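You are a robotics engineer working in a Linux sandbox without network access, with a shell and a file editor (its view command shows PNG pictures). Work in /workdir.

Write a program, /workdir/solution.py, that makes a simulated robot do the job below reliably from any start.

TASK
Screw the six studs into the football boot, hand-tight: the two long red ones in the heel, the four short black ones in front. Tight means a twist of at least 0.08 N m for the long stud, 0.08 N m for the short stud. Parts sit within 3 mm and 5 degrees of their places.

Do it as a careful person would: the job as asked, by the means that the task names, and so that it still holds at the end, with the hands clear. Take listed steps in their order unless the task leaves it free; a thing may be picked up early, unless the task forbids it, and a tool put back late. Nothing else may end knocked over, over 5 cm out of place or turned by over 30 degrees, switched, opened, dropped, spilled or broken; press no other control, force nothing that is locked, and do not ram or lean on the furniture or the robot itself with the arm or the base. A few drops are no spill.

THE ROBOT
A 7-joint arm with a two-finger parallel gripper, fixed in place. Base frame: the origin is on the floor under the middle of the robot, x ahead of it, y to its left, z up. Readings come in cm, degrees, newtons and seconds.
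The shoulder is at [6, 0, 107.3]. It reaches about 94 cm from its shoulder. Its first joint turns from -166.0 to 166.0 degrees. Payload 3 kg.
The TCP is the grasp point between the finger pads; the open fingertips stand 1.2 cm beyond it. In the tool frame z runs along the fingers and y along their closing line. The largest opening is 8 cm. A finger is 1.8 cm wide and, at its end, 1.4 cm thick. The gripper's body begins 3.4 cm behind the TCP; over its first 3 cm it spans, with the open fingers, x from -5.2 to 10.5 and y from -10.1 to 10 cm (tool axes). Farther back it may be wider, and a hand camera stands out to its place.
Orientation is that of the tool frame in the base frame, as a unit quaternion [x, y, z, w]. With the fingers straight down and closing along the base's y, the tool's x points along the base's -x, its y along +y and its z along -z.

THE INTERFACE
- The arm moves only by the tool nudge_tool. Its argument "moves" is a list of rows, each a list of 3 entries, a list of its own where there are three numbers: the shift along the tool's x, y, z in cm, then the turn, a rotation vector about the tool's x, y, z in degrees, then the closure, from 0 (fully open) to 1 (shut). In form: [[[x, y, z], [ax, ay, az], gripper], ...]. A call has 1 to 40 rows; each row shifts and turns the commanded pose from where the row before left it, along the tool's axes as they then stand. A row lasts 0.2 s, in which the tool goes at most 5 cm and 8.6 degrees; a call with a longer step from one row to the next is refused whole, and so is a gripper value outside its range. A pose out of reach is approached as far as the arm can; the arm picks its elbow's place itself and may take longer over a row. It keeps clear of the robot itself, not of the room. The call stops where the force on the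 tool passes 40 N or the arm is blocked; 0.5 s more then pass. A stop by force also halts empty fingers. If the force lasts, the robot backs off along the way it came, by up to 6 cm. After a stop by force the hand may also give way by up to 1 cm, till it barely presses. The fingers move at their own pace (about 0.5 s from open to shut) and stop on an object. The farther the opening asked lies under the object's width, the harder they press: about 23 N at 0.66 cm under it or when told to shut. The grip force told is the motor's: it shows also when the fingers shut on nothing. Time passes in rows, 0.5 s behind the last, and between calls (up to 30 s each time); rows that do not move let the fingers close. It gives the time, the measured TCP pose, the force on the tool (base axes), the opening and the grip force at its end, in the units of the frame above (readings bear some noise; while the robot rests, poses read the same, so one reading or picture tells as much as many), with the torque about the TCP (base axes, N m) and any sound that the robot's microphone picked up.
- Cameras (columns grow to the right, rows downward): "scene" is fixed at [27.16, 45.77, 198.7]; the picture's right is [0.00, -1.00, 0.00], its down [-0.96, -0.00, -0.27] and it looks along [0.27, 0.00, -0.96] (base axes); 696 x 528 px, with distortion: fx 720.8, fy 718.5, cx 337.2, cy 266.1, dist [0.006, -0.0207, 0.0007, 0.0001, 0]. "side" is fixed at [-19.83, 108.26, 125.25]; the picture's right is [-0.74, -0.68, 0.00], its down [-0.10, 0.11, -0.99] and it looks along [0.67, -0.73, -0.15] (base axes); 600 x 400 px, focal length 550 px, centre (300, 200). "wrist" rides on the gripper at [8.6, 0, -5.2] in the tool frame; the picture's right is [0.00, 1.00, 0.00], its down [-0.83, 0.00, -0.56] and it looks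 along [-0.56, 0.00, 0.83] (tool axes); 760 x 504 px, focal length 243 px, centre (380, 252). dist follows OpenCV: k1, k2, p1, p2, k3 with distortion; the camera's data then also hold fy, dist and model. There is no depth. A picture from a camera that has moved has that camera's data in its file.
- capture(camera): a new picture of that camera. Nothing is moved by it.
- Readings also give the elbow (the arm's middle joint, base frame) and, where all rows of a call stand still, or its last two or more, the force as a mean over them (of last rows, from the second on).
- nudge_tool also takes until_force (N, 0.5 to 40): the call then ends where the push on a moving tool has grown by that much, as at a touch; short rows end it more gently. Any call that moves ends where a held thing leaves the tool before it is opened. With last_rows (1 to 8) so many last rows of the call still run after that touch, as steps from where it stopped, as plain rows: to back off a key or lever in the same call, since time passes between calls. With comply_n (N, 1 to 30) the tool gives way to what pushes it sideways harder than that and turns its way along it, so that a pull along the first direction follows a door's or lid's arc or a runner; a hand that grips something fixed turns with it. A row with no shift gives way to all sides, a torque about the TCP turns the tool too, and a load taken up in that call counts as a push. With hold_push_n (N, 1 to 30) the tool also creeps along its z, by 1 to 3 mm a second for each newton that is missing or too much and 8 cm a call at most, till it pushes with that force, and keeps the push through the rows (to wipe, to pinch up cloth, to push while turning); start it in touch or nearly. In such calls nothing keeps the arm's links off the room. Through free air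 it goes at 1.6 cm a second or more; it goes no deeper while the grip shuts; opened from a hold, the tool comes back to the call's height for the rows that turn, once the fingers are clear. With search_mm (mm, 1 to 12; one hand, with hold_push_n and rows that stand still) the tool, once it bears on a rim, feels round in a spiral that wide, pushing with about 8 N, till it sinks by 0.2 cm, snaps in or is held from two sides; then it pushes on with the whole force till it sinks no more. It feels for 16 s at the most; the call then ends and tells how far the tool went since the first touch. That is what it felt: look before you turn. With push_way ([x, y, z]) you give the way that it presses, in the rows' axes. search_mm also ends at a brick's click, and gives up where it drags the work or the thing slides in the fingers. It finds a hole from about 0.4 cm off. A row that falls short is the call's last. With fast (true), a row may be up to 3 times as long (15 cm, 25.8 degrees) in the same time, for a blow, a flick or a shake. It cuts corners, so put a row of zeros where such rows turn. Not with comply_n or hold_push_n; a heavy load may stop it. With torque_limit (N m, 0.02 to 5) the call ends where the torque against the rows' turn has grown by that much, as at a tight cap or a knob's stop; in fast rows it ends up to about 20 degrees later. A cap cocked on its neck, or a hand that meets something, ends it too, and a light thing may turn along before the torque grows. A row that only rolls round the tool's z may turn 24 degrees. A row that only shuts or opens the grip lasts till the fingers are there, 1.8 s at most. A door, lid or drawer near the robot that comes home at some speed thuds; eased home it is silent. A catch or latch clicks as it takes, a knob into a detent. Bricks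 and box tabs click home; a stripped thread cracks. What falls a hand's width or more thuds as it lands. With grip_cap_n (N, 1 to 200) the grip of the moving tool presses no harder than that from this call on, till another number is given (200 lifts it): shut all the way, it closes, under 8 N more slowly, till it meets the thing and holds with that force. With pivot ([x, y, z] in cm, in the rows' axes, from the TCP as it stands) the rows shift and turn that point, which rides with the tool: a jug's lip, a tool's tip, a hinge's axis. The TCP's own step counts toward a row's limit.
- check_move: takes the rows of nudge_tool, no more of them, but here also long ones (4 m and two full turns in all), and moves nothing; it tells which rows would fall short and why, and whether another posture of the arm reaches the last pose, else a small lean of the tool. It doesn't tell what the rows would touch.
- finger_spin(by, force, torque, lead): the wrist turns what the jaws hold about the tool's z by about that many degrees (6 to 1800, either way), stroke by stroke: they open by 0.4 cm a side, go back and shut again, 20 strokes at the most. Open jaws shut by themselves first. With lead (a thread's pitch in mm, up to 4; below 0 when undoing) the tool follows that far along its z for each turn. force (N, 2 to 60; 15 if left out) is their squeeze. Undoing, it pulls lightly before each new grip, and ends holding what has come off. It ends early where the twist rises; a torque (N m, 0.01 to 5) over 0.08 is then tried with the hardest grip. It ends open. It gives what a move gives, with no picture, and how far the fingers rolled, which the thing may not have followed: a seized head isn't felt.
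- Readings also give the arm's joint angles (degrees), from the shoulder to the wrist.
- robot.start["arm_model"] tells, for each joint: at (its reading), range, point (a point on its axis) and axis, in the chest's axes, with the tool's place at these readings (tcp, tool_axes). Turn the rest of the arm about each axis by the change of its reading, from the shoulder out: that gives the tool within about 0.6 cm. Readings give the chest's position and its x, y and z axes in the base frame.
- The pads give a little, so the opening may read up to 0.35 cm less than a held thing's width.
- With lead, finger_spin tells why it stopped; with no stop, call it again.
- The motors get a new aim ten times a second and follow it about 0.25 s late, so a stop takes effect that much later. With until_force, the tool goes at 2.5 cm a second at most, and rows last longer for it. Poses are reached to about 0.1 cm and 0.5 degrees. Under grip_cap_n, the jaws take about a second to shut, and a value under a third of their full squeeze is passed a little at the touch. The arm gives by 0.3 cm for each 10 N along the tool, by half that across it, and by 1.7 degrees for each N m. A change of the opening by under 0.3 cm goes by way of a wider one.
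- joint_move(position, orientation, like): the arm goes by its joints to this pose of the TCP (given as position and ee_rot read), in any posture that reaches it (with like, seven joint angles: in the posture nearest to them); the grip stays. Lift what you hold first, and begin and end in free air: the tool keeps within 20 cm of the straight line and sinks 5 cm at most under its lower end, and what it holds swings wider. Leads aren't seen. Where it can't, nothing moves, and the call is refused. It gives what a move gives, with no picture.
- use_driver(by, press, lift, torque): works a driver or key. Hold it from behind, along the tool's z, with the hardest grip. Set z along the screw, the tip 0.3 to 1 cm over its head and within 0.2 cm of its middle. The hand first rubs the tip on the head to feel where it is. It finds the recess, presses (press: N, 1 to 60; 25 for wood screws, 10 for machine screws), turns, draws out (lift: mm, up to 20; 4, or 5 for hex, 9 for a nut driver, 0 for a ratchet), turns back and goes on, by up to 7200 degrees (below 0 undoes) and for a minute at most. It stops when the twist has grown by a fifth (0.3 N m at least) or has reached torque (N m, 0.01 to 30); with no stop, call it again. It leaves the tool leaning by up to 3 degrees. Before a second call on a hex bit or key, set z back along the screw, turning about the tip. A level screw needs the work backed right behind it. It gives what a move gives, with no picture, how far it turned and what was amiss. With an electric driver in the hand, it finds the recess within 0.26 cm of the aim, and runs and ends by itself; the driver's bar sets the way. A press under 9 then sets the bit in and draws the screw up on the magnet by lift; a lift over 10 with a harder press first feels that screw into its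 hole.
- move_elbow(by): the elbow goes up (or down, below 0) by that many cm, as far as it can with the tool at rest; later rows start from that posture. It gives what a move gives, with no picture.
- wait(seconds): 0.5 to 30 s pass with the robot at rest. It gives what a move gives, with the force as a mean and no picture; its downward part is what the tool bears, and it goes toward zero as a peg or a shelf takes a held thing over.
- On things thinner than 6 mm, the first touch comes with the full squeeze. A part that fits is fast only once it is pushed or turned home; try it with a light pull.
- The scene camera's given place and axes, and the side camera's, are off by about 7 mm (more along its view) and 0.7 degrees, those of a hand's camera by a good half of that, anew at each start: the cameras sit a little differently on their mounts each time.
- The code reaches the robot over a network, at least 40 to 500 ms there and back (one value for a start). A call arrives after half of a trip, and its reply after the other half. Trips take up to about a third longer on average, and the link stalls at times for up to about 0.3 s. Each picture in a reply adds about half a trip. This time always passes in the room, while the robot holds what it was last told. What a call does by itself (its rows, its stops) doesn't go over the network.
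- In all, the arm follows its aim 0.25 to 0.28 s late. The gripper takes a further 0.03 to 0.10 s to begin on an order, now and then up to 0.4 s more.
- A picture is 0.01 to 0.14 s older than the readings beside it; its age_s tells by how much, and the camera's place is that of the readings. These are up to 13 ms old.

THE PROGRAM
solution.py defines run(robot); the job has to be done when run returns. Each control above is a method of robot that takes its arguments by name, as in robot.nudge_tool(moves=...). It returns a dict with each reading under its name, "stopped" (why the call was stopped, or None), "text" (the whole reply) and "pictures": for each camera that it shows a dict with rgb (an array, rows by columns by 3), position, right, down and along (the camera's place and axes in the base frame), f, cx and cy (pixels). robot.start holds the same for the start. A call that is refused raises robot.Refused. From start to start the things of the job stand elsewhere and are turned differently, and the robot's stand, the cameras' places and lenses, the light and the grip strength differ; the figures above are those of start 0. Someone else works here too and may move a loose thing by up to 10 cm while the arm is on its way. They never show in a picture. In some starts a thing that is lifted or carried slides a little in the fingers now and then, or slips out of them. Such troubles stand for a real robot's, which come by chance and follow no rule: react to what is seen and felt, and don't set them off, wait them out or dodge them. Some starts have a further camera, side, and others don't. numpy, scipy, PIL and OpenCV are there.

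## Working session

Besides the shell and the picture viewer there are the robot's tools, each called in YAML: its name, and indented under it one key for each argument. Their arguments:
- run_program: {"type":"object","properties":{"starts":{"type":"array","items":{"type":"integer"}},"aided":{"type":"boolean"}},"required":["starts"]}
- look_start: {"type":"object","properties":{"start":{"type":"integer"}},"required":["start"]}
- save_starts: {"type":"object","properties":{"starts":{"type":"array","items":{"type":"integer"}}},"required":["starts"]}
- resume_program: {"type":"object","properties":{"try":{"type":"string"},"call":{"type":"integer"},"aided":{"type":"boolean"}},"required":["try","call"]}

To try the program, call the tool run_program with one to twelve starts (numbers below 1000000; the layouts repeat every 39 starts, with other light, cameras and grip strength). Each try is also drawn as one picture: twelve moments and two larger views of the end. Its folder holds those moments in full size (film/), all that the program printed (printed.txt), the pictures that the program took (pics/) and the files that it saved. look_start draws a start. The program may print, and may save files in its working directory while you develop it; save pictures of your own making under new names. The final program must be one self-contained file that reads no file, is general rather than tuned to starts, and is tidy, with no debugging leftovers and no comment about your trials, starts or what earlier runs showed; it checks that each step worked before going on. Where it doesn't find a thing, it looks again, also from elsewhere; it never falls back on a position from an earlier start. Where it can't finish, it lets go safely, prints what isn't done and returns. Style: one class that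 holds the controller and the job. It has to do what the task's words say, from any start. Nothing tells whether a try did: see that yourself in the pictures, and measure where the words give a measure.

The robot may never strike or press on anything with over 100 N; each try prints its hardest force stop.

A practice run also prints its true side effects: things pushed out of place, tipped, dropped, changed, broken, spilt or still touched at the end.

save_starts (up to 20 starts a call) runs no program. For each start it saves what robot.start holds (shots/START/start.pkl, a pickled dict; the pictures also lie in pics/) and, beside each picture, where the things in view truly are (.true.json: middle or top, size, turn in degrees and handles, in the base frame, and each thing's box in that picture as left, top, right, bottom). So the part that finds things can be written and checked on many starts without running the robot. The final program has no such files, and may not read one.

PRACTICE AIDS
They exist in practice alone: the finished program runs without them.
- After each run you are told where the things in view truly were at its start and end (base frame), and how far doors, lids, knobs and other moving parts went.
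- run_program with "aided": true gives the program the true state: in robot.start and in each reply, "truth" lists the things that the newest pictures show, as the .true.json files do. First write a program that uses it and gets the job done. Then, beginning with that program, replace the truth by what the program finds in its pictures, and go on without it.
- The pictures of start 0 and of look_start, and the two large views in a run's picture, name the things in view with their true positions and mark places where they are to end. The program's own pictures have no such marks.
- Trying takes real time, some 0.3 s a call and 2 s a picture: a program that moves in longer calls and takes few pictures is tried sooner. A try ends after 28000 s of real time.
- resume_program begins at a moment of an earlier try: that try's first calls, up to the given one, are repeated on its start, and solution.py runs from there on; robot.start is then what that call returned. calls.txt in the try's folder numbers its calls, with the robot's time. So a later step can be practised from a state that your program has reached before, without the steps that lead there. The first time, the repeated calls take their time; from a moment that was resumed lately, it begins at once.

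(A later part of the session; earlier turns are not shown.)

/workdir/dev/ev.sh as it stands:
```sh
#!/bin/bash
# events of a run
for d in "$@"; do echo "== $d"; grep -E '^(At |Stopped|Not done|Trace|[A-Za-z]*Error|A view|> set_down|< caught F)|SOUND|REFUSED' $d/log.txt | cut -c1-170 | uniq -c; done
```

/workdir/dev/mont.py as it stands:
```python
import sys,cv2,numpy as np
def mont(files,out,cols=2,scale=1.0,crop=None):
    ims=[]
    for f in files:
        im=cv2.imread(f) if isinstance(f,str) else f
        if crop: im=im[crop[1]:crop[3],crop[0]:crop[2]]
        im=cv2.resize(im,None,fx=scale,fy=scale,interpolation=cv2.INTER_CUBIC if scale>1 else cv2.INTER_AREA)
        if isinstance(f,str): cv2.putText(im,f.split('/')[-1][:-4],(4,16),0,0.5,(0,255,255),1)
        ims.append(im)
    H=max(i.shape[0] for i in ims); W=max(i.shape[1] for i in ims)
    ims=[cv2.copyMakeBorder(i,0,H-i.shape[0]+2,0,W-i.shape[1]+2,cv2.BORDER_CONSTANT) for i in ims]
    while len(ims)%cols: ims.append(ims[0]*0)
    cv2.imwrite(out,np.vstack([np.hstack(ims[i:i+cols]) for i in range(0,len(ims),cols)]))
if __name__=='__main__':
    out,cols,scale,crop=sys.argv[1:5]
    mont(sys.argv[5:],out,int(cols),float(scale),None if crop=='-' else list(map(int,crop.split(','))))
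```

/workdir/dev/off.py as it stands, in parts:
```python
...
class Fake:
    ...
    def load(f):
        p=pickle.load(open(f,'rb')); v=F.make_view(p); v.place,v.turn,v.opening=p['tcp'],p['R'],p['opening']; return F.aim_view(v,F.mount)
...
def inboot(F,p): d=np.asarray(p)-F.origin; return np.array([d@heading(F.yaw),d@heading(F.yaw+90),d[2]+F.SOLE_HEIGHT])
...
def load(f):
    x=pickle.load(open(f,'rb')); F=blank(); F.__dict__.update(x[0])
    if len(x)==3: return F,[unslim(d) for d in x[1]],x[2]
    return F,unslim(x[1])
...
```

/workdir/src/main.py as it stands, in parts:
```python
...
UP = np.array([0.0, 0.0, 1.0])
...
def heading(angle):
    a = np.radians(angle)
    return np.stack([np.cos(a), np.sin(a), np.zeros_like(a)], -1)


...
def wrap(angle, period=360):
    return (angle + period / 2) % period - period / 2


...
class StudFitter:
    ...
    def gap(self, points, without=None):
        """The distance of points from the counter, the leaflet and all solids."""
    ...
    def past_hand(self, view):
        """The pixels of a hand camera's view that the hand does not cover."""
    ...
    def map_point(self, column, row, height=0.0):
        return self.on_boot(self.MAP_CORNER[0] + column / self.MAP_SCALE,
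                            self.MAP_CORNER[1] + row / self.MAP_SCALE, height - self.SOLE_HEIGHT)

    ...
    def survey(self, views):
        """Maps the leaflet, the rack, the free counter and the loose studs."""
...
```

run_program:
  starts: [6,12,13,21,22,25,28,29,30,33,37,49]

```text
start 6: the program ran to its end; ended at 829 s after 440 calls; force stops 0; side effects: none; picture: runs/013_start6/film.png
truly, at the start (base frame, cm): long stud middle [59.0, 31.7, 90.9], turned 153.0 degrees; long stud middle [58.4, 2.1, 92.3], turned -91.0 degrees; short stud middle [72.3, 38.9, 91.0], turned -24.0 degrees; short stud middle [58.7, 17.1, 92.0], turned -91.0 degrees; short stud middle [58.6, 12.1, 92.0], turned -91.0 degrees; short stud middle [58.5, 7.1, 92.0], turned -91.0 degrees; stud block middle [58.7, 14.6, 90.8], turned -91.0 degrees
truly, at the end (base frame, cm): long stud middle [68.1, 24.3, 101.5], turned -3.0 degrees; long stud middle [72.6, 24.3, 101.5], turned 91.0 degrees; short stud middle [72.8, 6.2, 101.2], turned 139.0 degrees; short stud middle [67.5, 12.0, 101.2], turned 95.0 degrees; short stud middle [67.4, 6.2, 101.2], turned 19.0 degrees; short stud middle [73.3, 12.0, 101.2], turned 80.0 degrees; stud block middle [58.7, 14.6, 90.8], turned -91.0 degrees; leaflet middle [93.9, 33.7, 103.3], turned -101.0 degrees; soap dispenser pump middle [101.6, 1.9, 105.8], slid to -0.0 (shut 0.0, open 1.3)
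truly, parts that move: soap dispenser pump slides from 0 (shut) to 13 (open) mm: -0 at the start, -0 to -0 on the way, -0 at the end; left shoe cupboard door turns from 0 (shut) to 108 (open) degrees: 0 at the start, 0 to 0 on the way, 0 at the end; right shoe cupboard door turns from 0 (shut) to 108 (open) degrees: 0 at the start, 0 to 0 on the way, 0 at the end
done [0, 1, 2, 3, 4, 5] calls 440 clock 828.7

start 12: the program ran to its end; ended at 789 s after 436 calls; force stops 0; side effects: none; picture: runs/013_start12/film.png
truly, at the start (base frame, cm): long stud middle [8.8, 67.0, 92.3], turned -42.0 degrees; long stud middle [23.6, 53.6, 92.3], turned -42.0 degrees; short stud middle [5.0, 70.3, 92.0], turned -42.0 degrees; short stud middle [12.5, 63.6, 92.0], turned -42.0 degrees; short stud middle [14.3, 57.0, 90.9], turned 155.0 degrees; short stud middle [19.9, 56.9, 92.0], turned -42.0 degrees
truly, at the end (base frame, cm): long stud middle [16.8, 72.4, 101.5], turned -150.0 degrees; long stud middle [20.0, 75.6, 101.5], turned 61.0 degrees; short stud middle [29.1, 59.1, 101.2], turned -162.0 degrees; short stud middle [29.2, 67.4, 101.2], turned -142.0 degrees; short stud middle [32.9, 62.9, 101.2], turned 3.0 degrees; short stud middle [25.1, 63.3, 101.2], turned -156.0 degrees; stud block middle [14.3, 62.0, 90.8], turned -42.0 degrees; leaflet middle [31.6, 98.7, 103.3], turned -53.0 degrees; soap dispenser pump middle [56.4, 80.2, 105.8], slid to -0.0 (shut 0.0, open 1.3)
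truly, parts that move: soap dispenser pump slides from 0 (shut) to 13 (open) mm: -0 at the start, -0 to -0 on the way, -0 at the end; right shoe cupboard door turns from 0 (shut) to 108 (open) degrees: 0 at the start, 0 to 0 on the way, 0 at the end; left shoe cupboard door turns from 0 (shut) to 108 (open) degrees: 0 at the start, 0 to 0 on the way, 0 at the end
done [0, 1, 2, 3, 4, 5] calls 436 clock 788.6

start 13: the program ran to its end; ended at 996 s after 536 calls; force stops 0; side effects: none; picture: runs/013_start13/film.png
truly, at the start (base frame, cm): long stud middle [21.6, 57.6, 91.2], turned 39.0 degrees; long stud middle [43.5, 55.3, 92.3], turned 2.0 degrees; short stud middle [10.9, 69.6, 91.0], turned 81.0 degrees; short stud middle [28.5, 54.8, 92.0], turned 2.0 degrees; short stud middle [33.5, 55.0, 92.0], turned 2.0 degrees; short stud middle [38.5, 55.2, 92.0], turned 2.0 degrees
truly, at the end (base frame, cm): long stud middle [21.4, 58.5, 91.0], turned 13.0 degrees; long stud middle [20.6, 63.1, 101.5], turned 137.0 degrees; short stud middle [38.8, 67.8, 101.2], turned 107.0 degrees; short stud middle [33.0, 62.5, 101.2], turned -176.0 degrees; short stud middle [33.0, 68.3, 101.2], turned -157.0 degrees; short stud middle [38.8, 62.4, 101.2], turned 132.0 degrees; stud block middle [31.0, 55.0, 90.8], turned 2.0 degrees; leaflet middle [6.2, 86.9, 103.3], turned 0.0 degrees; soap dispenser pump middle [43.1, 96.6, 105.8], slid to -0.0 (shut 0.0, open 1.3)
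truly, parts that move: soap dispenser pump slides from 0 (shut) to 13 (open) mm: -0 at the start, -0 to -0 on the way, -0 at the end; right shoe cupboard door turns from 0 (shut) to 108 (open) degrees: 0 at the start, 0 to 0 on the way, 0 at the end
done [0, 2, 3, 4, 5] calls 536 clock 995.6

start 21: the program ran to its end; ended at 951 s after 464 calls; force stops 0; side effects: none; picture: runs/013_start21/film.png
truly, at the start (base frame, cm): long stud middle [50.4, 32.2, 90.9], turned 169.0 degrees; long stud middle [75.0, 34.4, 92.3], turned -3.0 degrees; short stud middle [38.6, 43.5, 91.0], turned 90.0 degrees; short stud middle [60.0, 35.1, 92.0], turned -3.0 degrees; short stud middle [65.0, 34.9, 92.0], turned -3.0 degrees; short stud middle [70.0, 34.6, 92.0], turned -3.0 degrees
truly, at the end (base frame, cm): long stud middle [50.7, 43.1, 101.5], turned -69.0 degrees; long stud middle [50.7, 47.6, 101.5], turned 120.0 degrees; short stud middle [68.8, 42.4, 101.2], turned 161.0 degrees; short stud middle [63.0, 48.3, 101.2], turned 118.0 degrees; short stud middle [63.0, 42.5, 101.2], turned 162.0 degrees; short stud middle [68.8, 47.8, 101.2], turned -10.0 degrees; stud block middle [62.5, 35.0, 90.8], turned -3.0 degrees; leaflet middle [43.5, 62.2, 103.3], turned 2.0 degrees; soap dispenser pump middle [73.2, 76.6, 105.8], slid to -0.0 (shut 0.0, open 1.3)
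truly, parts that move: soap dispenser pump slides from 0 (shut) to 13 (open) mm: -0 at the start, -0 to -0 on the way, -0 at the end; right shoe cupboard door turns from 0 (shut) to 108 (open) degrees: 0 at the start, 0 to 0 on the way, 0 at the end; left shoe cupboard door turns from 0 (shut) to 108 (open) degrees: 0 at the start, 0 to 0 on the way, 0 at the end
done [0, 1, 2, 3, 4, 5] calls 464 clock 951.0

start 22: the program ran to its end; ended at 743 s after 396 calls; force stops 0; side effects: none; picture: runs/013_start22/film.png
truly, at the start (base frame, cm): long stud middle [51.1, 39.1, 92.3], turned -95.0 degrees; long stud middle [49.2, 19.2, 92.3], turned -95.0 degrees; short stud middle [50.9, 48.4, 90.9], turned -20.0 degrees; short stud middle [50.6, 34.2, 92.0], turned -95.0 degrees; short stud middle [50.1, 29.2, 92.0], turned -95.0 degrees; short stud middle [49.6, 24.2, 92.0], turned -95.0 degrees
truly, at the end (base frame, cm): long stud middle [62.6, 39.3, 101.5], turned 90.0 degrees; long stud middle [58.1, 39.3, 101.5], turned 112.0 degrees; short stud middle [57.5, 27.0, 101.2], turned -177.0 degrees; short stud middle [63.3, 26.9, 101.2], turned 149.0 degrees; short stud middle [62.8, 21.2, 101.2], turned 137.0 degrees; short stud middle [57.4, 21.2, 101.2], turned 88.0 degrees; stud block middle [50.3, 31.7, 90.8], turned -95.0 degrees; leaflet middle [79.2, 52.2, 103.3], turned -95.0 degrees; soap dispenser pump middle [91.6, 16.8, 105.8], slid to -0.0 (shut 0.0, open 1.3)
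truly, parts that move: soap dispenser pump slides from 0 (shut) to 13 (open) mm: -0 at the start, -0 to -0 on the way, -0 at the end; right shoe cupboard door turns from 0 (shut) to 108 (open) degrees: 0 at the start, 0 to 0 on the way, 0 at the end; left shoe cupboard door turns from 0 (shut) to 108 (open) degrees: 0 at the start, 0 to 0 on the way, 0 at the end
done [0, 1, 2, 3, 4, 5] calls 396 clock 743.4

start 25: the program ran to its end; ended at 571 s after 267 calls; force stops 0; side effects: cs stud5 is still touched; picture: runs/013_start25/film.png
truly, at the start (base frame, cm): long stud middle [14.3, 67.8, 91.2], turned -100.0 degrees; long stud middle [48.3, 52.0, 91.2], turned -137.0 degrees; short stud middle [13.1, 70.9, 91.0], turned -59.0 degrees; short stud middle [26.4, 58.3, 92.0], turned -45.0 degrees; short stud middle [30.0, 54.7, 92.0], turned -45.0 degrees; short stud middle [33.5, 51.2, 92.0], turned -45.0 degrees
truly, at the end (base frame, cm): long stud middle [14.8, 81.7, 90.9], turned -138.0 degrees; long stud middle [27.4, 68.9, 101.5], turned 154.0 degrees; short stud middle [13.1, 70.9, 91.0], turned -59.0 degrees; short stud middle [26.4, 58.3, 92.0], turned -45.0 degrees; short stud middle [30.0, 54.7, 92.0], turned -45.0 degrees; short stud middle [33.6, 51.2, 92.0], turned -45.0 degrees; stud block middle [28.2, 56.5, 90.8], turned -45.0 degrees; leaflet middle [36.0, 89.3, 103.3], turned -47.0 degrees; right shoe cupboard door middle [27.9, 52.7, 51.0], turned to 0.0 degrees (shut 0.0, open 108.0); soap dispenser middle [68.0, 76.4, 96.8], turned -15.0 degrees; soap dispenser pump middle [67.0, 76.7, 105.8], slid to -0.0 (shut 0.0, open 1.3)
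truly, parts that move: soap dispenser pump slides from 0 (shut) to 13 (open) mm: -0 at the start, -0 to -0 on the way, -0 at the end; left shoe cupboard door turns from 0 (shut) to 108 (open) degrees: 0 at the start, 0 to 0 on the way, 0 at the end; right shoe cupboard door turns from 0 (shut) to 108 (open) degrees: 0 at the start, 0 to 0 on the way, 0 at the end
py", line 1117, in fill
    if not self.pick_up(min(studs, key=lambda stud: len(self.failures(stud))), socket):
           ~~~~~~~~~~~~^^^^^^^^^^^^^^^^^^^^^^^^^^^^^^^^^^^^^^^^^^^^^^^^^^^^^^^^^^^^^^^
  File "solution.py", line 1232, in g
    try: o = f(self, *a, **k)
             ~^^^^^^^^^^^^^^^
  File "solution.py", line 915, in pick_up
    self.studs.remove(stud)
    ~~~~~~~~~~~~~~~~~^^^^^^
ValueError: The truth value of an array with more than one element is ambiguous. Use a.any() or a.all()
done [0] calls 267 clock 570.3

start 28: the program ran to its end; ended at 904 s after 455 calls; force stops 0; side effects: none; picture: runs/013_start28/film.png
truly, at the start (base frame, cm): long stud middle [48.9, 45.0, 92.3], turned -85.0 degrees; long stud middle [63.0, 18.7, 91.2], turned -89.0 degrees; short stud middle [52.1, 56.0, 91.0], turned -82.0 degrees; short stud middle [49.4, 40.0, 92.0], turned -85.0 degrees; short stud middle [49.8, 35.0, 92.0], turned -85.0 degrees; short stud middle [50.3, 30.1, 92.0], turned -85.0 degrees; stud block middle [49.6, 37.5, 90.8], turned -85.0 degrees
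truly, at the end (base frame, cm): long stud middle [58.1, 44.3, 101.5], turned 171.0 degrees; long stud middle [62.6, 44.3, 101.5], turned -40.0 degrees; short stud middle [62.8, 26.2, 101.2], turned 150.0 degrees; short stud middle [57.5, 32.0, 101.2], turned 162.0 degrees; short stud middle [63.3, 32.0, 101.2], turned 158.0 degrees; short stud middle [57.4, 26.2, 101.2], turned 1.0 degrees; stud block middle [49.6, 37.5, 90.8], turned -85.0 degrees; leaflet middle [83.5, 56.3, 103.3], turned -104.0 degrees; soap dispenser pump middle [91.6, 21.9, 105.8], slid to -0.0 (shut 0.0, open 1.3)
truly, parts that move: soap dispenser pump slides from 0 (shut) to 13 (open) mm: -0 at the start, -0 to -0 on the way, -0 at the end; right shoe cupboard door turns from 0 (shut) to 108 (open) degrees: 0 at the start, 0 to 0 on the way, 0 at the end
done [0, 1, 2, 3, 4, 5] calls 455 clock 903.8

start 29: the program ran to its end; ended at 1024 s after 516 calls; force stops 0; side effects: none; picture: runs/013_start29/film.png
truly, at the start (base frame, cm): long stud middle [65.6, 26.7, 92.3], turned -41.0 degrees; long stud middle [80.8, 13.7, 92.3], turned -41.0 degrees; short stud middle [59.6, 44.0, 91.0], turned 15.0 degrees; short stud middle [69.4, 23.5, 92.0], turned -41.0 degrees; short stud middle [73.2, 20.2, 92.0], turned -41.0 degrees; short stud middle [77.0, 17.0, 92.0], turned -41.0 degrees
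truly, at the end (base frame, cm): long stud middle [69.5, 40.3, 101.5], turned 98.0 degrees; long stud middle [66.3, 37.1, 101.5], turned 100.0 degrees; short stud middle [82.4, 27.6, 101.2], turned 121.0 degrees; short stud middle [74.6, 27.9, 101.2], turned 80.0 degrees; short stud middle [78.7, 32.0, 101.2], turned -90.0 degrees; short stud middle [78.6, 23.8, 101.2], turned -5.0 degrees; stud block middle [71.3, 21.8, 90.8], turned -41.0 degrees; leaflet middle [68.9, 63.9, 103.3], turned -30.0 degrees; soap dispenser pump middle [105.9, 44.9, 105.8], slid to -0.0 (shut 0.0, open 1.3)
truly, parts that move: soap dispenser pump slides from 0 (shut) to 13 (open) mm: -0 at the start, -0 to -0 on the way, -0 at the end; right shoe cupboard door turns from 0 (shut) to 108 (open) degrees: 0 at the start, 0 to 0 on the way, 0 at the end
done [0, 1, 2, 3, 4, 5] calls 516 clock 1023.6

start 30: the program ran to its end; ended at 1019 s after 551 calls; force stops 3, the hardest at 46 N; side effects: none; picture: runs/013_start30/film.png
truly, at the start (base frame, cm): long stud middle [55.8, 29.4, 92.3], turned -89.0 degrees; long stud middle [60.9, 2.9, 91.2], turned -28.0 degrees; short stud middle [55.5, 40.2, 91.0], turned 142.0 degrees; short stud middle [56.0, 24.4, 92.0], turned -89.0 degrees; short stud middle [56.1, 19.4, 92.0], turned -89.0 degrees; short stud middle [56.2, 14.4, 92.0], turned -89.0 degrees; stud block middle [56.0, 21.9, 90.8], turned -89.0 degrees
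truly, at the end (base frame, cm): long stud middle [67.6, 29.3, 101.5], turned 161.0 degrees; long stud middle [63.1, 29.3, 101.5], turned 100.0 degrees; short stud middle [62.4, 11.2, 101.2], turned -99.0 degrees; short stud middle [67.8, 11.2, 101.2], turned -58.0 degrees; short stud middle [62.5, 16.9, 101.2], turned 148.0 degrees; short stud middle [68.3, 16.9, 101.2], turned -81.0 degrees; stud block middle [56.0, 21.9, 90.8], turned -89.0 degrees; leaflet middle [86.2, 38.7, 103.3], turned -89.0 degrees; soap dispenser pump middle [96.6, 6.8, 105.8], slid to -0.0 (shut 0.0, open 1.3)
truly, parts that move: soap dispenser pump slides from 0 (shut) to 13 (open) mm: -0 at the start, -0 to -0 on the way, -0 at the end; right shoe cupboard door turns from 0 (shut) to 108 (open) degrees: 0 at the start, 0 to 0 on the way, 0 at the end; left shoe cupboard door turns from 0 (shut) to 108 (open) degrees: 0 at the start, 0 to 0 on the way, 0 at the end
done [0, 1, 2, 3, 4, 5] calls 551 clock 1019.3

start 33: the program ran to its end; ended at 1294 s after 667 calls; force stops 0; side effects: cs stud1 is still touched; picture: runs/013_start33/film.png
truly, at the start (base frame, cm): long stud middle [20.7, 69.4, 92.3], turned -45.0 degrees; long stud middle [38.8, 48.0, 90.9], turned -27.0 degrees; short stud middle [12.1, 77.6, 90.9], turned 55.0 degrees; short stud middle [24.3, 65.8, 92.0], turned -45.0 degrees; short stud middle [27.8, 62.3, 92.0], turned -45.0 degrees; short stud middle [31.3, 58.8, 92.0], turned -45.0 degrees
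truly, at the end (base frame, cm): long stud middle [20.7, 69.3, 92.3], turned -45.0 degrees; long stud middle [39.9, 48.5, 91.0], turned 2.0 degrees; short stud middle [6.1, 88.5, 90.9], turned 177.0 degrees; short stud middle [39.7, 62.7, 101.2], turned -170.0 degrees; short stud middle [39.8, 70.9, 101.2], turned 80.0 degrees; short stud middle [35.7, 66.8, 101.2], turned 140.0 degrees; stud block middle [26.1, 64.0, 90.8], turned -45.0 degrees; right shoe cupboard door middle [27.9, 59.8, 51.0], turned to 0.0 degrees (shut 0.0, open 108.0); soap dispenser middle [68.0, 83.5, 96.8], turned -15.0 degrees
truly, parts that move: soap dispenser pump slides from 0 (shut) to 13 (open) mm: -0 at the start, -0 to -0 on the way, -0 at the end; right shoe cupboard door turns from 0 (shut) to 108 (open) degrees: 0 at the start, 0 to 0 on the way, 0 at the end; left shoe cupboard door turns from 0 (shut) to 108 (open) degrees: 0 at the start, 0 to 0 on the way, 0 at the end
py", line 1117, in fill
    if not self.pick_up(min(studs, key=lambda stud: len(self.failures(stud))), socket):
           ~~~~~~~~~~~~^^^^^^^^^^^^^^^^^^^^^^^^^^^^^^^^^^^^^^^^^^^^^^^^^^^^^^^^^^^^^^^
  File "solution.py", line 1232, in g
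    try: o = f(self, *a, **k)
             ~^^^^^^^^^^^^^^^
  File "solution.py", line 915, in pick_up
    self.studs.remove(stud)
    ~~~~~~~~~~~~~~~~~^^^^^^
ValueError: The truth value of an array with more than one element is ambiguous. Use a.any() or a.all()
done [2, 3, 4] calls 667 clock 1293.8

start 37: the program ran to its end; ended at 1085 s after 567 calls; force stops 0; side effects: none; picture: runs/013_start37/film.png
truly, at the start (base frame, cm): long stud middle [4.3, 70.3, 90.9], turned -131.0 degrees; long stud middle [31.4, 48.5, 91.2], turned -179.0 degrees; short stud middle [2.2, 82.1, 91.0], turned 165.0 degrees; short stud middle [15.6, 62.3, 92.0], turned -45.0 degrees; short stud middle [18.5, 54.4, 90.9], turned -27.0 degrees; short stud middle [22.7, 55.3, 92.0], turned -45.0 degrees; stud block middle [17.4, 60.6, 90.8], turned -45.0 degrees
truly, at the end (base frame, cm): long stud middle [16.8, 72.4, 101.5], turned -71.0 degrees; long stud middle [20.0, 75.6, 101.5], turned -30.0 degrees; short stud middle [29.1, 59.1, 101.2], turned -41.0 degrees; short stud middle [25.1, 63.3, 101.2], turned -40.0 degrees; short stud middle [32.9, 62.9, 101.2], turned -144.0 degrees; short stud middle [29.2, 67.4, 101.2], turned -17.0 degrees; stud block middle [17.4, 60.6, 90.8], turned -45.0 degrees; leaflet middle [18.7, 97.8, 103.3], turned -38.0 degrees; soap dispenser pump middle [56.4, 80.2, 105.8], slid to -0.0 (shut 0.0, open 1.3)
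truly, parts that move: soap dispenser pump slides from 0 (shut) to 13 (open) mm: -0 at the start, -0 to -0 on the way, -0 at the end; right shoe cupboard door turns from 0 (shut) to 108 (open) degrees: 0 at the start, 0 to 0 on the way, 0 at the end; left shoe cupboard door turns from 0 (shut) to 108 (open) degrees: 0 at the start, 0 to 0 on the way, 0 at the end
done [0, 1, 2, 3, 4, 5] calls 567 clock 1084.7

start 49: the program ran to its end; ended at 1420 s after 638 calls; force stops 0; side effects: none; picture: runs/013_start49/film.png
truly, at the start (base frame, cm): long stud middle [6.0, 72.3, 92.3], turned -51.0 degrees; long stud middle [18.6, 56.8, 92.3], turned -51.0 degrees; short stud middle [-1.5, 81.1, 91.0], turned 153.0 degrees; short stud middle [9.1, 68.4, 92.0], turned -51.0 degrees; short stud middle [12.3, 64.5, 92.0], turned -51.0 degrees; short stud middle [15.4, 60.7, 92.0], turned -51.0 degrees; stud block middle [10.7, 66.5, 90.8], turned -51.0 degrees
truly, at the end (base frame, cm): long stud middle [16.8, 72.4, 101.5], turned -152.0 degrees; long stud middle [20.0, 75.6, 101.5], turned 148.0 degrees; short stud middle [32.9, 62.9, 101.2], turned 104.0 degrees; short stud middle [29.1, 59.1, 101.2], turned -172.0 degrees; short stud middle [29.2, 67.4, 101.2], turned -160.0 degrees; short stud middle [25.1, 63.3, 101.2], turned 151.0 degrees; stud block middle [10.7, 66.5, 90.8], turned -51.0 degrees; leaflet middle [29.4, 96.2, 103.3], turned -41.0 degrees; soap dispenser pump middle [56.4, 80.2, 105.8], slid to -0.0 (shut 0.0, open 1.3)
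truly, parts that move: soap dispenser pump slides from 0 (shut) to 13 (open) mm: -0 at the start, -0 to -0 on the way, -0 at the end; right shoe cupboard door turns from 0 (shut) to 108 (open) degrees: 0 at the start, 0 to 0 on the way, 0 at the end; left shoe cupboard door turns from 0 (shut) to 108 (open) degrees: 0 at the start, 0 to 0 on the way, 0 at the end
done [0, 1, 2, 3, 4, 5] calls 638 clock 1419.7
```

```bash
cd /workdir; dev/ev.sh runs/013* | cut -c1-150
```

```text
== runs/013_start12
      1 > set_down [] #344
      1 > set_down [] #362
== runs/013_start13
      1 At the near heel socket: there is no room to take the stud
      4 At the far heel socket: there is no room to take the stud
      3 < caught False  cpu0.0
      1 At the far toe socket: the fingers did not get the stud
      4 At the far heel socket: there is no room to take the stud
      1 Not done: far heel.
== runs/013_start21
      1 > set_down [] #31
== runs/013_start22
      1 > set_down [] #157
== runs/013_start25
      1 At the far heel socket: no stud of that kind is in sight
      1 > set_down [] #112
      1 > set_down [] #130
      1 > set_down [] #147
      1 > set_down [] #164
      1 > set_down [] #183
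      1 > set_down [] #200
      1 > set_down [] #217
      1 > set_down [] #233
      1 > set_down [] #252
      1 Traceback (most recent call last):
      1 ValueError: The truth value of an array with more than one element is ambiguous. Use a.any() or a.all()
== runs/013_start28
      1 At the near heel socket: there is no room to take the stud
      1 At the far heel socket: no stud of that kind is in sight
      2 < caught False  cpu0.0
== runs/013_start29
== runs/013_start30
      1 At the far middle socket: stopped in row 8: the force on the tool passed its limit at 40 N (the readings are from after the stop); the command
      1 > set_down [] #210
      1 > set_down [] #230
      1 > set_down [] #246
      1 At the far middle socket: stopped in row 1: the force on the tool passed its limit at 46 N (the readings are from after the stop); the command
      1 > set_down [] #266
      6 < caught False  cpu0.0
      2 At the far middle socket: there is no room to turn the stud
      1 > set_down [] #416
      1 > set_down [] #432
== runs/013_start33
      1 > set_down [] #31
      1 At the near heel socket: there is no room to set the stud down
      1 > set_down [] #31
      1 > set_down [] #53
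      1 At the near heel socket: there is no room to set the stud down
      1 > set_down [] #53
      1 A view is left out: there is no pose to look from
      1 > set_down [] #78
      1 At the near heel socket: there is no room to set the stud down
      1 > set_down [] #78
      1 A view is left out: there is no pose to look from
      1 > set_down [] #104
      1 At the near heel socket: there is no room to set the stud down
      1 > set_down [] #104
      1 > set_down [] #125
      1 At the far heel socket: there is no room to set the stud down
      1 > set_down [] #125
      1 > set_down [] #148
      1 At the far heel socket: there is no room to set the stud down
      1 > set_down [] #148
      1 A view is left out: there is no pose to look from
      1 > set_down [] #173
      1 At the far heel socket: there is no room to set the stud down
      1 > set_down [] #173
      1 A view is left out: there is no pose to look from
      1 > set_down [] #199
      1 At the far heel socket: there is no room to set the stud down
      1 > set_down [] #199
      1 < caught False  cpu0.0
      1 > set_down [] #437
      1 At the far toe socket: there is no room to set the stud down
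      1 > set_down [] #437
      9 < caught False  cpu0.0
      1 At the far toe socket: the thread was not found
      1 > set_down [] #510
      1 A view is left out: there is no pose to look from
      1 > set_down [] #537
      1 > set_down [] #554
      1 > set_down [] #571
      1 > set_down [] #587
      1 > set_down [] #604
      1 > set_down [] #620
      1 > set_down [] #636
      1 > set_down [] #652
      1 Traceback (most recent call last):
      1 ValueError: The truth value of an array with more than one element is ambiguous. Use a.any() or a.all()
== runs/013_start37
      1 > set_down [] #33
      1 > set_down [] #54
      1 < caught False  cpu0.0
      3 At the far toe socket: the stud is not where it was
      1 > set_down [] #472
      1 > set_down [] #491
== runs/013_start49
      1 > set_down [] #362
      2 At the far toe socket: there is no room to take the stud
      1 > set_down [] #415
      9 < caught False  cpu0.0
      1 At the far toe socket: the thread was not found
      1 > set_down [] #486
      1 > set_down [] #517
      1 > set_down [] #535
      1 At the far toe socket: the stud slipped out of the fingers
      1 > set_down [] #557
      1 < caught False  cpu0.0
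== runs/013_start6
      1 > set_down [] #32
```

```bash
cd /workdir; cat > dev/lg.sh <<'E'
#!/bin/bash
# lg.sh run from to : high-level log between call numbers ; with 4th arg also the calls
awk -v a=$2 -v b=$3 -v all=$4 '{ if (match($0,/^   #[0-9]+/)) { n=substr($0,5,RLENGTH-4)+0; if (all && n>=a && n<=b) print } else if (n>=a && n<=b) print }' runs/$1/log.txt | grep -vE '^< (fill|let_go|set_down|recover|feel)|^> (fill|feel)|^! fill' | sed -E "s/'//g; s/nudge //; s/ cpu[0-9.]+//; s/None //; s/, /,/g; s/stopped in row/@/; s/the force on the tool changed by as much as was asked.*/F/; s/the torque grew.*/T/" | cut -c1-${W:-170}
E
chmod +x dev/lg.sh; W=260 dev/lg.sh 013_start25 0 200; echo; dev/lg.sh 013_start25 100 135 1
```

```text
< calibrate True [0.06,-0.05,0.56,-0.28,-0.35,-0.13][29.03,70.46,100.77]-44.85
< survey [<S [29.91,54.62,92.39] s0.99>,<S [26.51,58.29,92.39] s0.99>,<S [33.46,51.1,92.39] s0.98>,<S [13.33,70.85,91.39] s0.95>,<L [48.17,51.98,90.89] s0.91>] rack [[28.35,56.46,91.59],-45.85] card 8.31
> pick_up [<L [48.17,51.98,90.89] s0.91>,0] #19
< fit_pose <L [48.28,52.0,91.3] tilt0 az0 hex13>
< plan_grip {cost: 3.51,place: [48.33,51.79,92.49],turn: y103 l37,opening: 3.1,direct: True,askew: False} 
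< pick_up True [-0.52,0.0,1.12] axis [0.61,-0.0,-0.79]
> start_thread [0] #31
< caught True 
< start_thread {height: 0.53,flat: -30.09}[27.37,68.91,100.77]
> tighten [0] #42
< best_stroke [0,80.0,290] 
< tighten {height: 0.04,flat: -30.6}[27.39,68.9,100.77]
< look_at_socket {height: -0.08,flat: 91.03} 
The near heel stud is in and tight.
At the far heel socket: no stud of that kind is in sight
> recover [1] #91
> let_go [] #91
< survey [<S [33.46,51.1,92.39] s0.97>,<S [29.91,54.62,92.39] s0.97>,<S [26.51,58.29,92.39] s0.97>,<S [13.19,70.99,91.39] s0.96>,<L [14.61,67.6,90.89] s0.58>] rack [[28.21,56.32,91.59],-45.85] card 8.75
> pick_up [<L [14.61,67.6,90.89] s0.58>,1] #100
< fit_pose <L [14.3,67.81,91.03] tilt148 az115 hex-7>
< plan_grip {cost: 14.28,place: [14.2,68.02,91.94],turn: y-65 l22,opening: 3.1,direct: False,askew: False} 
< pick_up False [-0.14,0.0,0.89] axis [-0.81,-0.0,0.59]
> set_down [] #112
> pick_up [<L [13.55,83.14,90.97] tilt54 az-180 hex-30>,1] #117
< fit_pose <L [13.61,82.92,90.85] tilt98 az120 hex-14>
< plan_grip {cost: 15.83,place: [13.31,83.45,91.68],turn: y-60 l-22,opening: 3.1,direct: False,askew: False} 
< pick_up False [0.76,-0.0,0.56] axis [-0.87,-0.0,0.5]
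> set_down [] #130
> pick_up [<L [13.5,83.18,90.84] tilt60 az-180 hex-30>,1] #135
< fit_pose <L [13.45,83.14,90.84] tilt99 az119 hex-12>
< plan_grip {cost: 15.93,place: [13.16,83.67,91.65],turn: y-61 l-22,opening: 3.1,direct: False,askew: False} 
< pick_up False [0.83,0.0,0.6] axis [-0.85,0.0,0.52]
> set_down [] #147
> pick_up [<L [10.66,80.35,90.83] tilt59 az180 hex-30>,1] #152
< fit_pose <L [10.6,80.36,90.88] tilt97 az138 hex24>
< plan_grip {cost: 15.62,place: [10.15,80.76,91.71],turn: y-42 l-22,opening: 3.1,direct: False,askew: False} 
< pick_up False [0.85,-0.0,0.48] axis [-0.87,0.0,0.49]
> set_down [] #164
> pick_up [<L [14.9,81.75,90.85] tilt60 az180 hex-30>,1] #169
< fit_pose <L [14.79,81.74,90.84] tilt98 az119 hex-8>
< plan_grip {cost: 15.74,place: [14.49,82.27,91.66],turn: y-61 l-22,opening: 3.1,direct: False,askew: False} 
< pick_up False [0.85,-0.0,0.56] axis [-0.86,-0.0,0.5]
> set_down [] #183
> pick_up [<L [14.88,81.78,90.85] tilt60 az-180 hex-30>,1] #188
< fit_pose <L [14.86,81.75,90.82] tilt99 az118 hex-15>
< plan_grip {cost: 15.81,place: [14.57,82.28,91.64],turn: y-62 l-22,opening: 3.1,direct: False,askew: False} 
< pick_up False [0.92,-0.0,0.5] axis [-0.86,0.0,0.52]
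> set_down [] #200

   #101 t212 r1  p[12.24,72.02,107.97] y-155 l2.2 F[0.8,0.5,-0.8] M0.01 o6.02 q3 0 q7 59  
   #102 t214 r4  p[14.44,67.65,97.63] y-150 l-0.1 F[-0.2,0.0,-0.7] M-0.01 o6.02 q3 -2 q7 52  
   #104 t220 r20  p[14.77,67.57,97.09] y-30 l0.1 F[-0.1,0.3,0.5] M-0.01 o6.02 q3 15 q7 -62  
< fit_pose <L [14.3,67.81,91.03] tilt148 az115 hex-7>
< plan_grip {cost: 14.28,place: [14.2,68.02,91.94],turn: y-65 l22,opening: 3.1,direct: False,askew: False} 
   #106 t224 r1  p[14.75,67.57,97.06] y-30 l-0.0 F[-0.2,-0.1,-0.4] M-0.04 o3.15 q3 15 q7 -62  
   #107 t226 r6  p[13.59,69.26,95.34] y-65 l22.3 F[-0.5,0.1,1.2] M0.02 o3.15 q3 6 q7 -25  
   #109 t229 r1  p[13.65,69.19,95.1] y-64 l22.4 F[-0.8,-0.2,-0.1] M0.01 o3.15 q3 6 q7 -26  
   #110 t231 r9 {until: 5.0} p[14.25,68.02,91.89] y-65 l22.5 F[0.0,0.1,0.0] M-0.01 o3.15 q3 6 q7 -24  
   #111 t233 r1  p[14.26,68.01,91.9] y-65 l22.5 F[0.7,0.0,0.0] M0.01 o1.86 q3 6 q7 -24  
   #112 t234 r4  p[14.18,68.07,94.42] y-65 l22.5 F[1.1,0.3,-0.2] M-0.01 o1.86 q3 6 q7 -25  
< pick_up False [-0.14,0.0,0.89] axis [-0.81,-0.0,0.59]
> set_down [] #112
   #113 t238 r9  p[13.66,82.67,93.51] y-60 l-26.7 F[0.1,-0.3,-0.2] M-0.03 o1.86 q3 18 q7 -43  
   #114 t240 r4 {until: 3.0} p[13.72,82.73,92.7] y-60 l-27.0 F[0.2,1.1,0.5] M-0.02 o1.86 q3 19 q7 -44  
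   #115 t244 r20 {until: 2.5} p[13.82,82.68,91.69] y-60 l-27.0 F[0.5,-0.8,0.1] M0.04 o1.86 q3 19 q7 -44 @ 16: F
   #116 t245 r1  p[13.8,82.67,91.64] y-60 l-27.1 F[0.2,0.7,1.1] M0.0 o3.02 q3 19 q7 -44  
   #117 t247 r5  p[14.57,81.35,94.76] y-60 l-27.1 F[-0.5,0.4,-0.1] M-0.02 o3.02 q3 20 q7 -45  
> pick_up [<L [13.55,83.14,90.97] tilt54 az-180 hex-30>,1] #117
   #118 t248 r1  p[14.56,81.36,94.74] y-60 l-27.1 F[0.5,0.2,-0.1] M0.02 o6.07 q3 20 q7 -45  
   #119 t251 r5  p[13.55,81.75,97.45] y-90 l-12.0 F[0.3,0.0,-0.8] M-0.01 o6.07 q3 4 q7 -4  
   #121 t257 r23  p[13.29,81.81,97.3] y75 l11.9 F[0.2,0.9,0.6] M0.03 o6.07 q3 28 q7 -160  
< fit_pose <L [13.61,82.92,90.85] tilt98 az120 hex-14>
< plan_grip {cost: 15.83,place: [13.31,83.45,91.68],turn: y-60 l-22,opening: 3.1,direct: False,askew: False} 
   #123 t262 r1  p[13.25,81.83,97.22] y75 l11.9 F[-0.2,0.8,0.2] M0.0 o3.06 q3 28 q7 -160  
   #124 t263 move_ r0 {by: 40.0} p[13.3,81.83,97.23] y75 l11.9 F[1.0,-0.2,0.1] M-0.01 o3.06 q3 16 q7 -164  
   #125 t268 r19  p[13.89,82.25,94.79] y-60 l-22.6 F[-0.2,-0.9,0.4] M-0.01 o3.06 q3 4 q7 -46  
   #127 t271 r9 {until: 5.0} p[13.34,83.59,91.77] y-60 l-22.6 F[-0.6,1.3,-0.3] M0.0 o3.06 q3 4 q7 -45  
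   #128 t272 r1  p[13.32,83.35,91.68] y-60 l-22.1 F[-0.4,0.4,-0.1] M0.0 o3.06 q3 4 q7 -45  
   #129 t274 r1  p[13.31,83.32,91.65] y-60 l-22.2 F[0.0,0.3,1.0] M0.01 o1.8 q3 4 q7 -45  
   #130 t276 r4  p[13.3,83.34,94.23] y-60 l-22.3 F[0.5,-1.0,0.2] M0.04 o1.8 q3 4 q7 -44  
< pick_up False [0.76,-0.0,0.56] axis [-0.87,-0.0,0.5]
> set_down [] #130
   #131 t277 r1  p[13.14,83.54,93.66] y-60 l-23.9 F[0.2,-0.4,-0.5] M0.0 o1.8 q3 6 q7 -46  
   #132 t279 r4 {until: 3.0} p[13.26,83.64,92.67] y-60 l-23.9 F[0.4,0.5,-0.6] M0.0 o1.8 q3 6 q7 -46  
   #133 t283 r19 {until: 2.5} p[13.27,83.58,91.66] y-60 l-24.1 F[-0.3,0.6,0.5] M-0.04 o1.8 q3 6 q7 -46 @ 15: F
   #134 t284 r1  p[13.27,83.58,91.66] y-60 l-24.1 F[0.2,0.2,-0.4] M0.0 o2.99 q3 6 q7 -46  
   #135 t286 r5  p[13.99,82.26,94.87] y-60 l-24.1 F[0.2,-0.9,0.3] M0.0 o2.99 q3 6 q7 -47  
> pick_up [<L [13.5,83.18,90.84] tilt60 az-180 hex-30>,1] #135
```

```bash
cd /workdir; cat > dev/t4.py <<'E'
from off import *
ims=[]
for f in sys.argv[1:]:
    F,V,_=load(f); F.survey(V)
    h=0; corner=F.map_point(0,0,h); steps=F.map_point(1,0,h)-corner,F.map_point(0,1,h)-corner; tot=0
    for v in V:
        m=F.past_hand(v); tot=tot+cv2.warpPerspective(np.dstack([v.rgb*m[...,None],m]),v.matrix@np.column_stack([*steps,corner-v.eye]),F.MAP_SIZE,flags=cv2.INTER_LINEAR|cv2.WARP_INVERSE_MAP)
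    im=np.ascontiguousarray((tot[...,:3]/np.maximum(tot[...,3:],.1))[...,::-1].astype(np.uint8))
    r,c=np.mgrid[:240,:360]; P=F.map_point(c,r); rad=np.linalg.norm((P-F.arm.points[0])[...,:2],axis=-1)
    for R in (60,70,80): im[abs(rad-R)<.12]=(255,255,0)
    im[(F.free_counter>2.9)&(F.free_counter<3.15)]=(0,255,0); im[abs(F.gap(P+0.8*UP)-0.3)<.1]=(0,0,255)
    ims.append(im[::-1]); print(f[-35:],[(int(s.long),round(float(s.score),2),inboot(F,s.middle).round(1).tolist()) for s in F.studs])
mont(ims,'/workdir/tmp/a.png',cols=2,scale=1.7)
E
cd dev; python3 t4.py $(for s in 33 25 49 13 28 37; do ls ../runs/013_start$s/*survey.pkl | head -1; done)
```

```text
./runs/013_start33/x0019_survey.pkl [(1, 1.01, [27.6, -14.2, 0.9]), (0, 0.98, [5.0, -11.8, 2.4]), (0, 0.97, [10.0, -11.8, 2.4]), (0, 0.97, [15.0, -11.8, 2.4]), (0, 0.95, [-11.8, -12.0, 1.4]), (1, 0.94, [-0.0, -11.8, 1.9])]
./runs/013_start25/x0019_survey.pkl [(0, 0.99, [11.8, -10.6, 2.4]), (0, 0.99, [6.8, -10.4, 2.4]), (0, 0.98, [16.8, -10.6, 2.4]), (0, 0.95, [-11.4, -10.8, 1.4]), (1, 0.91, [26.6, 0.4, 0.9])]
./runs/013_start49/x0019_survey.pkl [(1, 1.0, [-7.6, -10.0, 1.9]), (0, 0.99, [7.4, -11.6, 2.4]), (0, 0.98, [2.4, -11.0, 2.4]), (0, 0.98, [-2.6, -10.6, 2.4]), (0, 0.96, [-19.4, -9.0, 0.9]), (1, 0.79, [12.4, -12.0, 1.9]), (0, 0.57, [-17.6, -9.2, 2.4])]
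./runs/013_start13/x0019_survey.pkl [(1, 1.1, [1.0, -8.0, 1.4]), (0, 0.98, [7.8, -10.6, 2.4]), (0, 0.98, [12.8, -10.4, 2.4]), (0, 0.98, [17.8, -10.4, 2.4]), (0, 0.95, [-9.8, 4.2, 1.4]), (1, 0.9, [22.8, -10.2, 1.9])]
./runs/013_start28/x0019_survey.pkl [(0, 0.97, [4.4, -11.0, 2.4]), (0, 0.97, [9.4, -10.6, 2.4]), (0, 0.97, [14.2, -10.2, 2.4]), (0, 0.96, [-11.6, -8.2, 1.4]), (1, 0.89, [25.8, 2.2, 0.9]), (1, 0.87, [-0.6, -11.4, 1.9])]
./runs/013_start37/x0019_survey.pkl [(1, 1.1, [-7.4, -12.6, 1.4]), (0, 0.98, [6.4, -10.4, 2.4]), (0, 0.98, [16.2, -10.4, 2.4]), (1, 0.93, [27.0, -9.0, 0.9]), (0, 0.9, [-17.0, -5.8, 1.4]), (0, 0.86, [14.0, -14.2, 0.9])]
```

View /workdir/tmp/a.png

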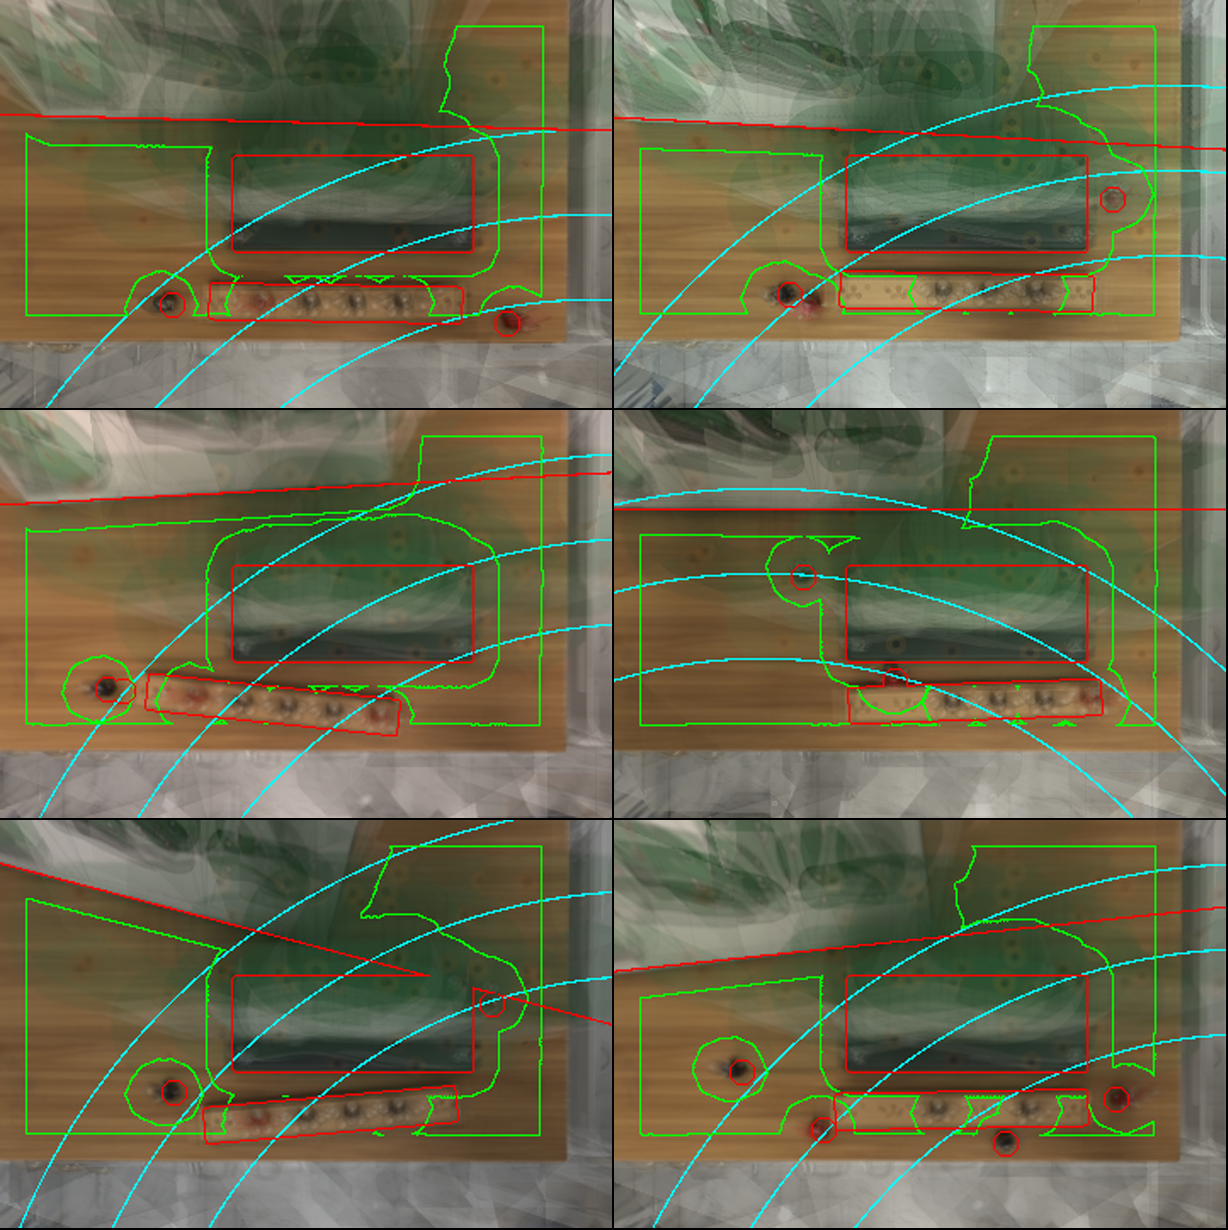

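```bash
cd /workdir; W=200 dev/lg.sh 013_start13 0 600 | grep -E 'fit_pose|^At|plan_grip' | head -20; cat > dev/t5.py <<'E'
from off import *
import json
B=pickle.load(open('/workdir/tmp/boots_true.pkl','rb'))
for s in range(39):
    for c in ('scene','wrist','side'):
        try: T=json.load(open(f'/workdir/shots/{s}/pics/000_{c}.true.json'))
        except: continue
        T=T['things'] if isinstance(T,dict) else T
        L=[t for t in T if t['name']=='leaflet']
        if L:
            t=L[0]; o,y=B[s]; d=np.array(t['centre'])-o; y=np.degrees(y)
            print(s,t['size'],round(d@heading(y),1),round(d@heading(y+90),1),round(wrap(t['yaw']-y)),end=' | '); break
E
cd dev; python3 t5.py | cut -c1-1500; python3 mont.py ../tmp/a.png 2 1.0 150,50,650,400 $(ls ../runs/013_start13/pics/*wrist.png | sed -n '11,12p') $(ls ../runs/013_start13/pics/*wrist.png | tail -8 | head -2)
```

```text
< fit_pose <L [21.63,57.63,91.25] tilt48 az107 hex10>
! plan_grip there is no room to take the stud
At the near heel socket: there is no room to take the stud
< fit_pose <L [43.54,55.28,92.4] tilt0 az0 hex-29>
< plan_grip {cost: 1.51,place: [43.59,55.2,93.34],turn: y-59 l-15,opening: 3.1,direct: True,askew: False} 
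< fit_pose <L [21.64,57.62,91.29] tilt49 az109 hex9>
! plan_grip there is no room to take the stud
At the far heel socket: there is no room to take the stud
< fit_pose <L [21.65,57.6,91.31] tilt48 az107 hex10>
! plan_grip there is no room to take the stud
At the far heel socket: there is no room to take the stud
< fit_pose <L [21.63,57.62,91.27] tilt48 az106 hex8>
! plan_grip there is no room to take the stud
At the far heel socket: there is no room to take the stud
< fit_pose <L [21.63,57.62,91.28] tilt48 az105 hex8>
! plan_grip there is no room to take the stud
At the far heel socket: there is no room to take the stud
< fit_pose <S [28.54,54.76,92.17] tilt0 az0 hex-27>
< plan_grip {cost: 2.57,place: [28.54,54.76,93.16],turn: y-102 l0,opening: 3.1,direct: True,askew: False} 
< fit_pose <S [33.53,54.91,92.21] tilt0 az0 hex-23>
2 [42.0, 19.3, 26.5] -7.0 22.5 13 | 
```

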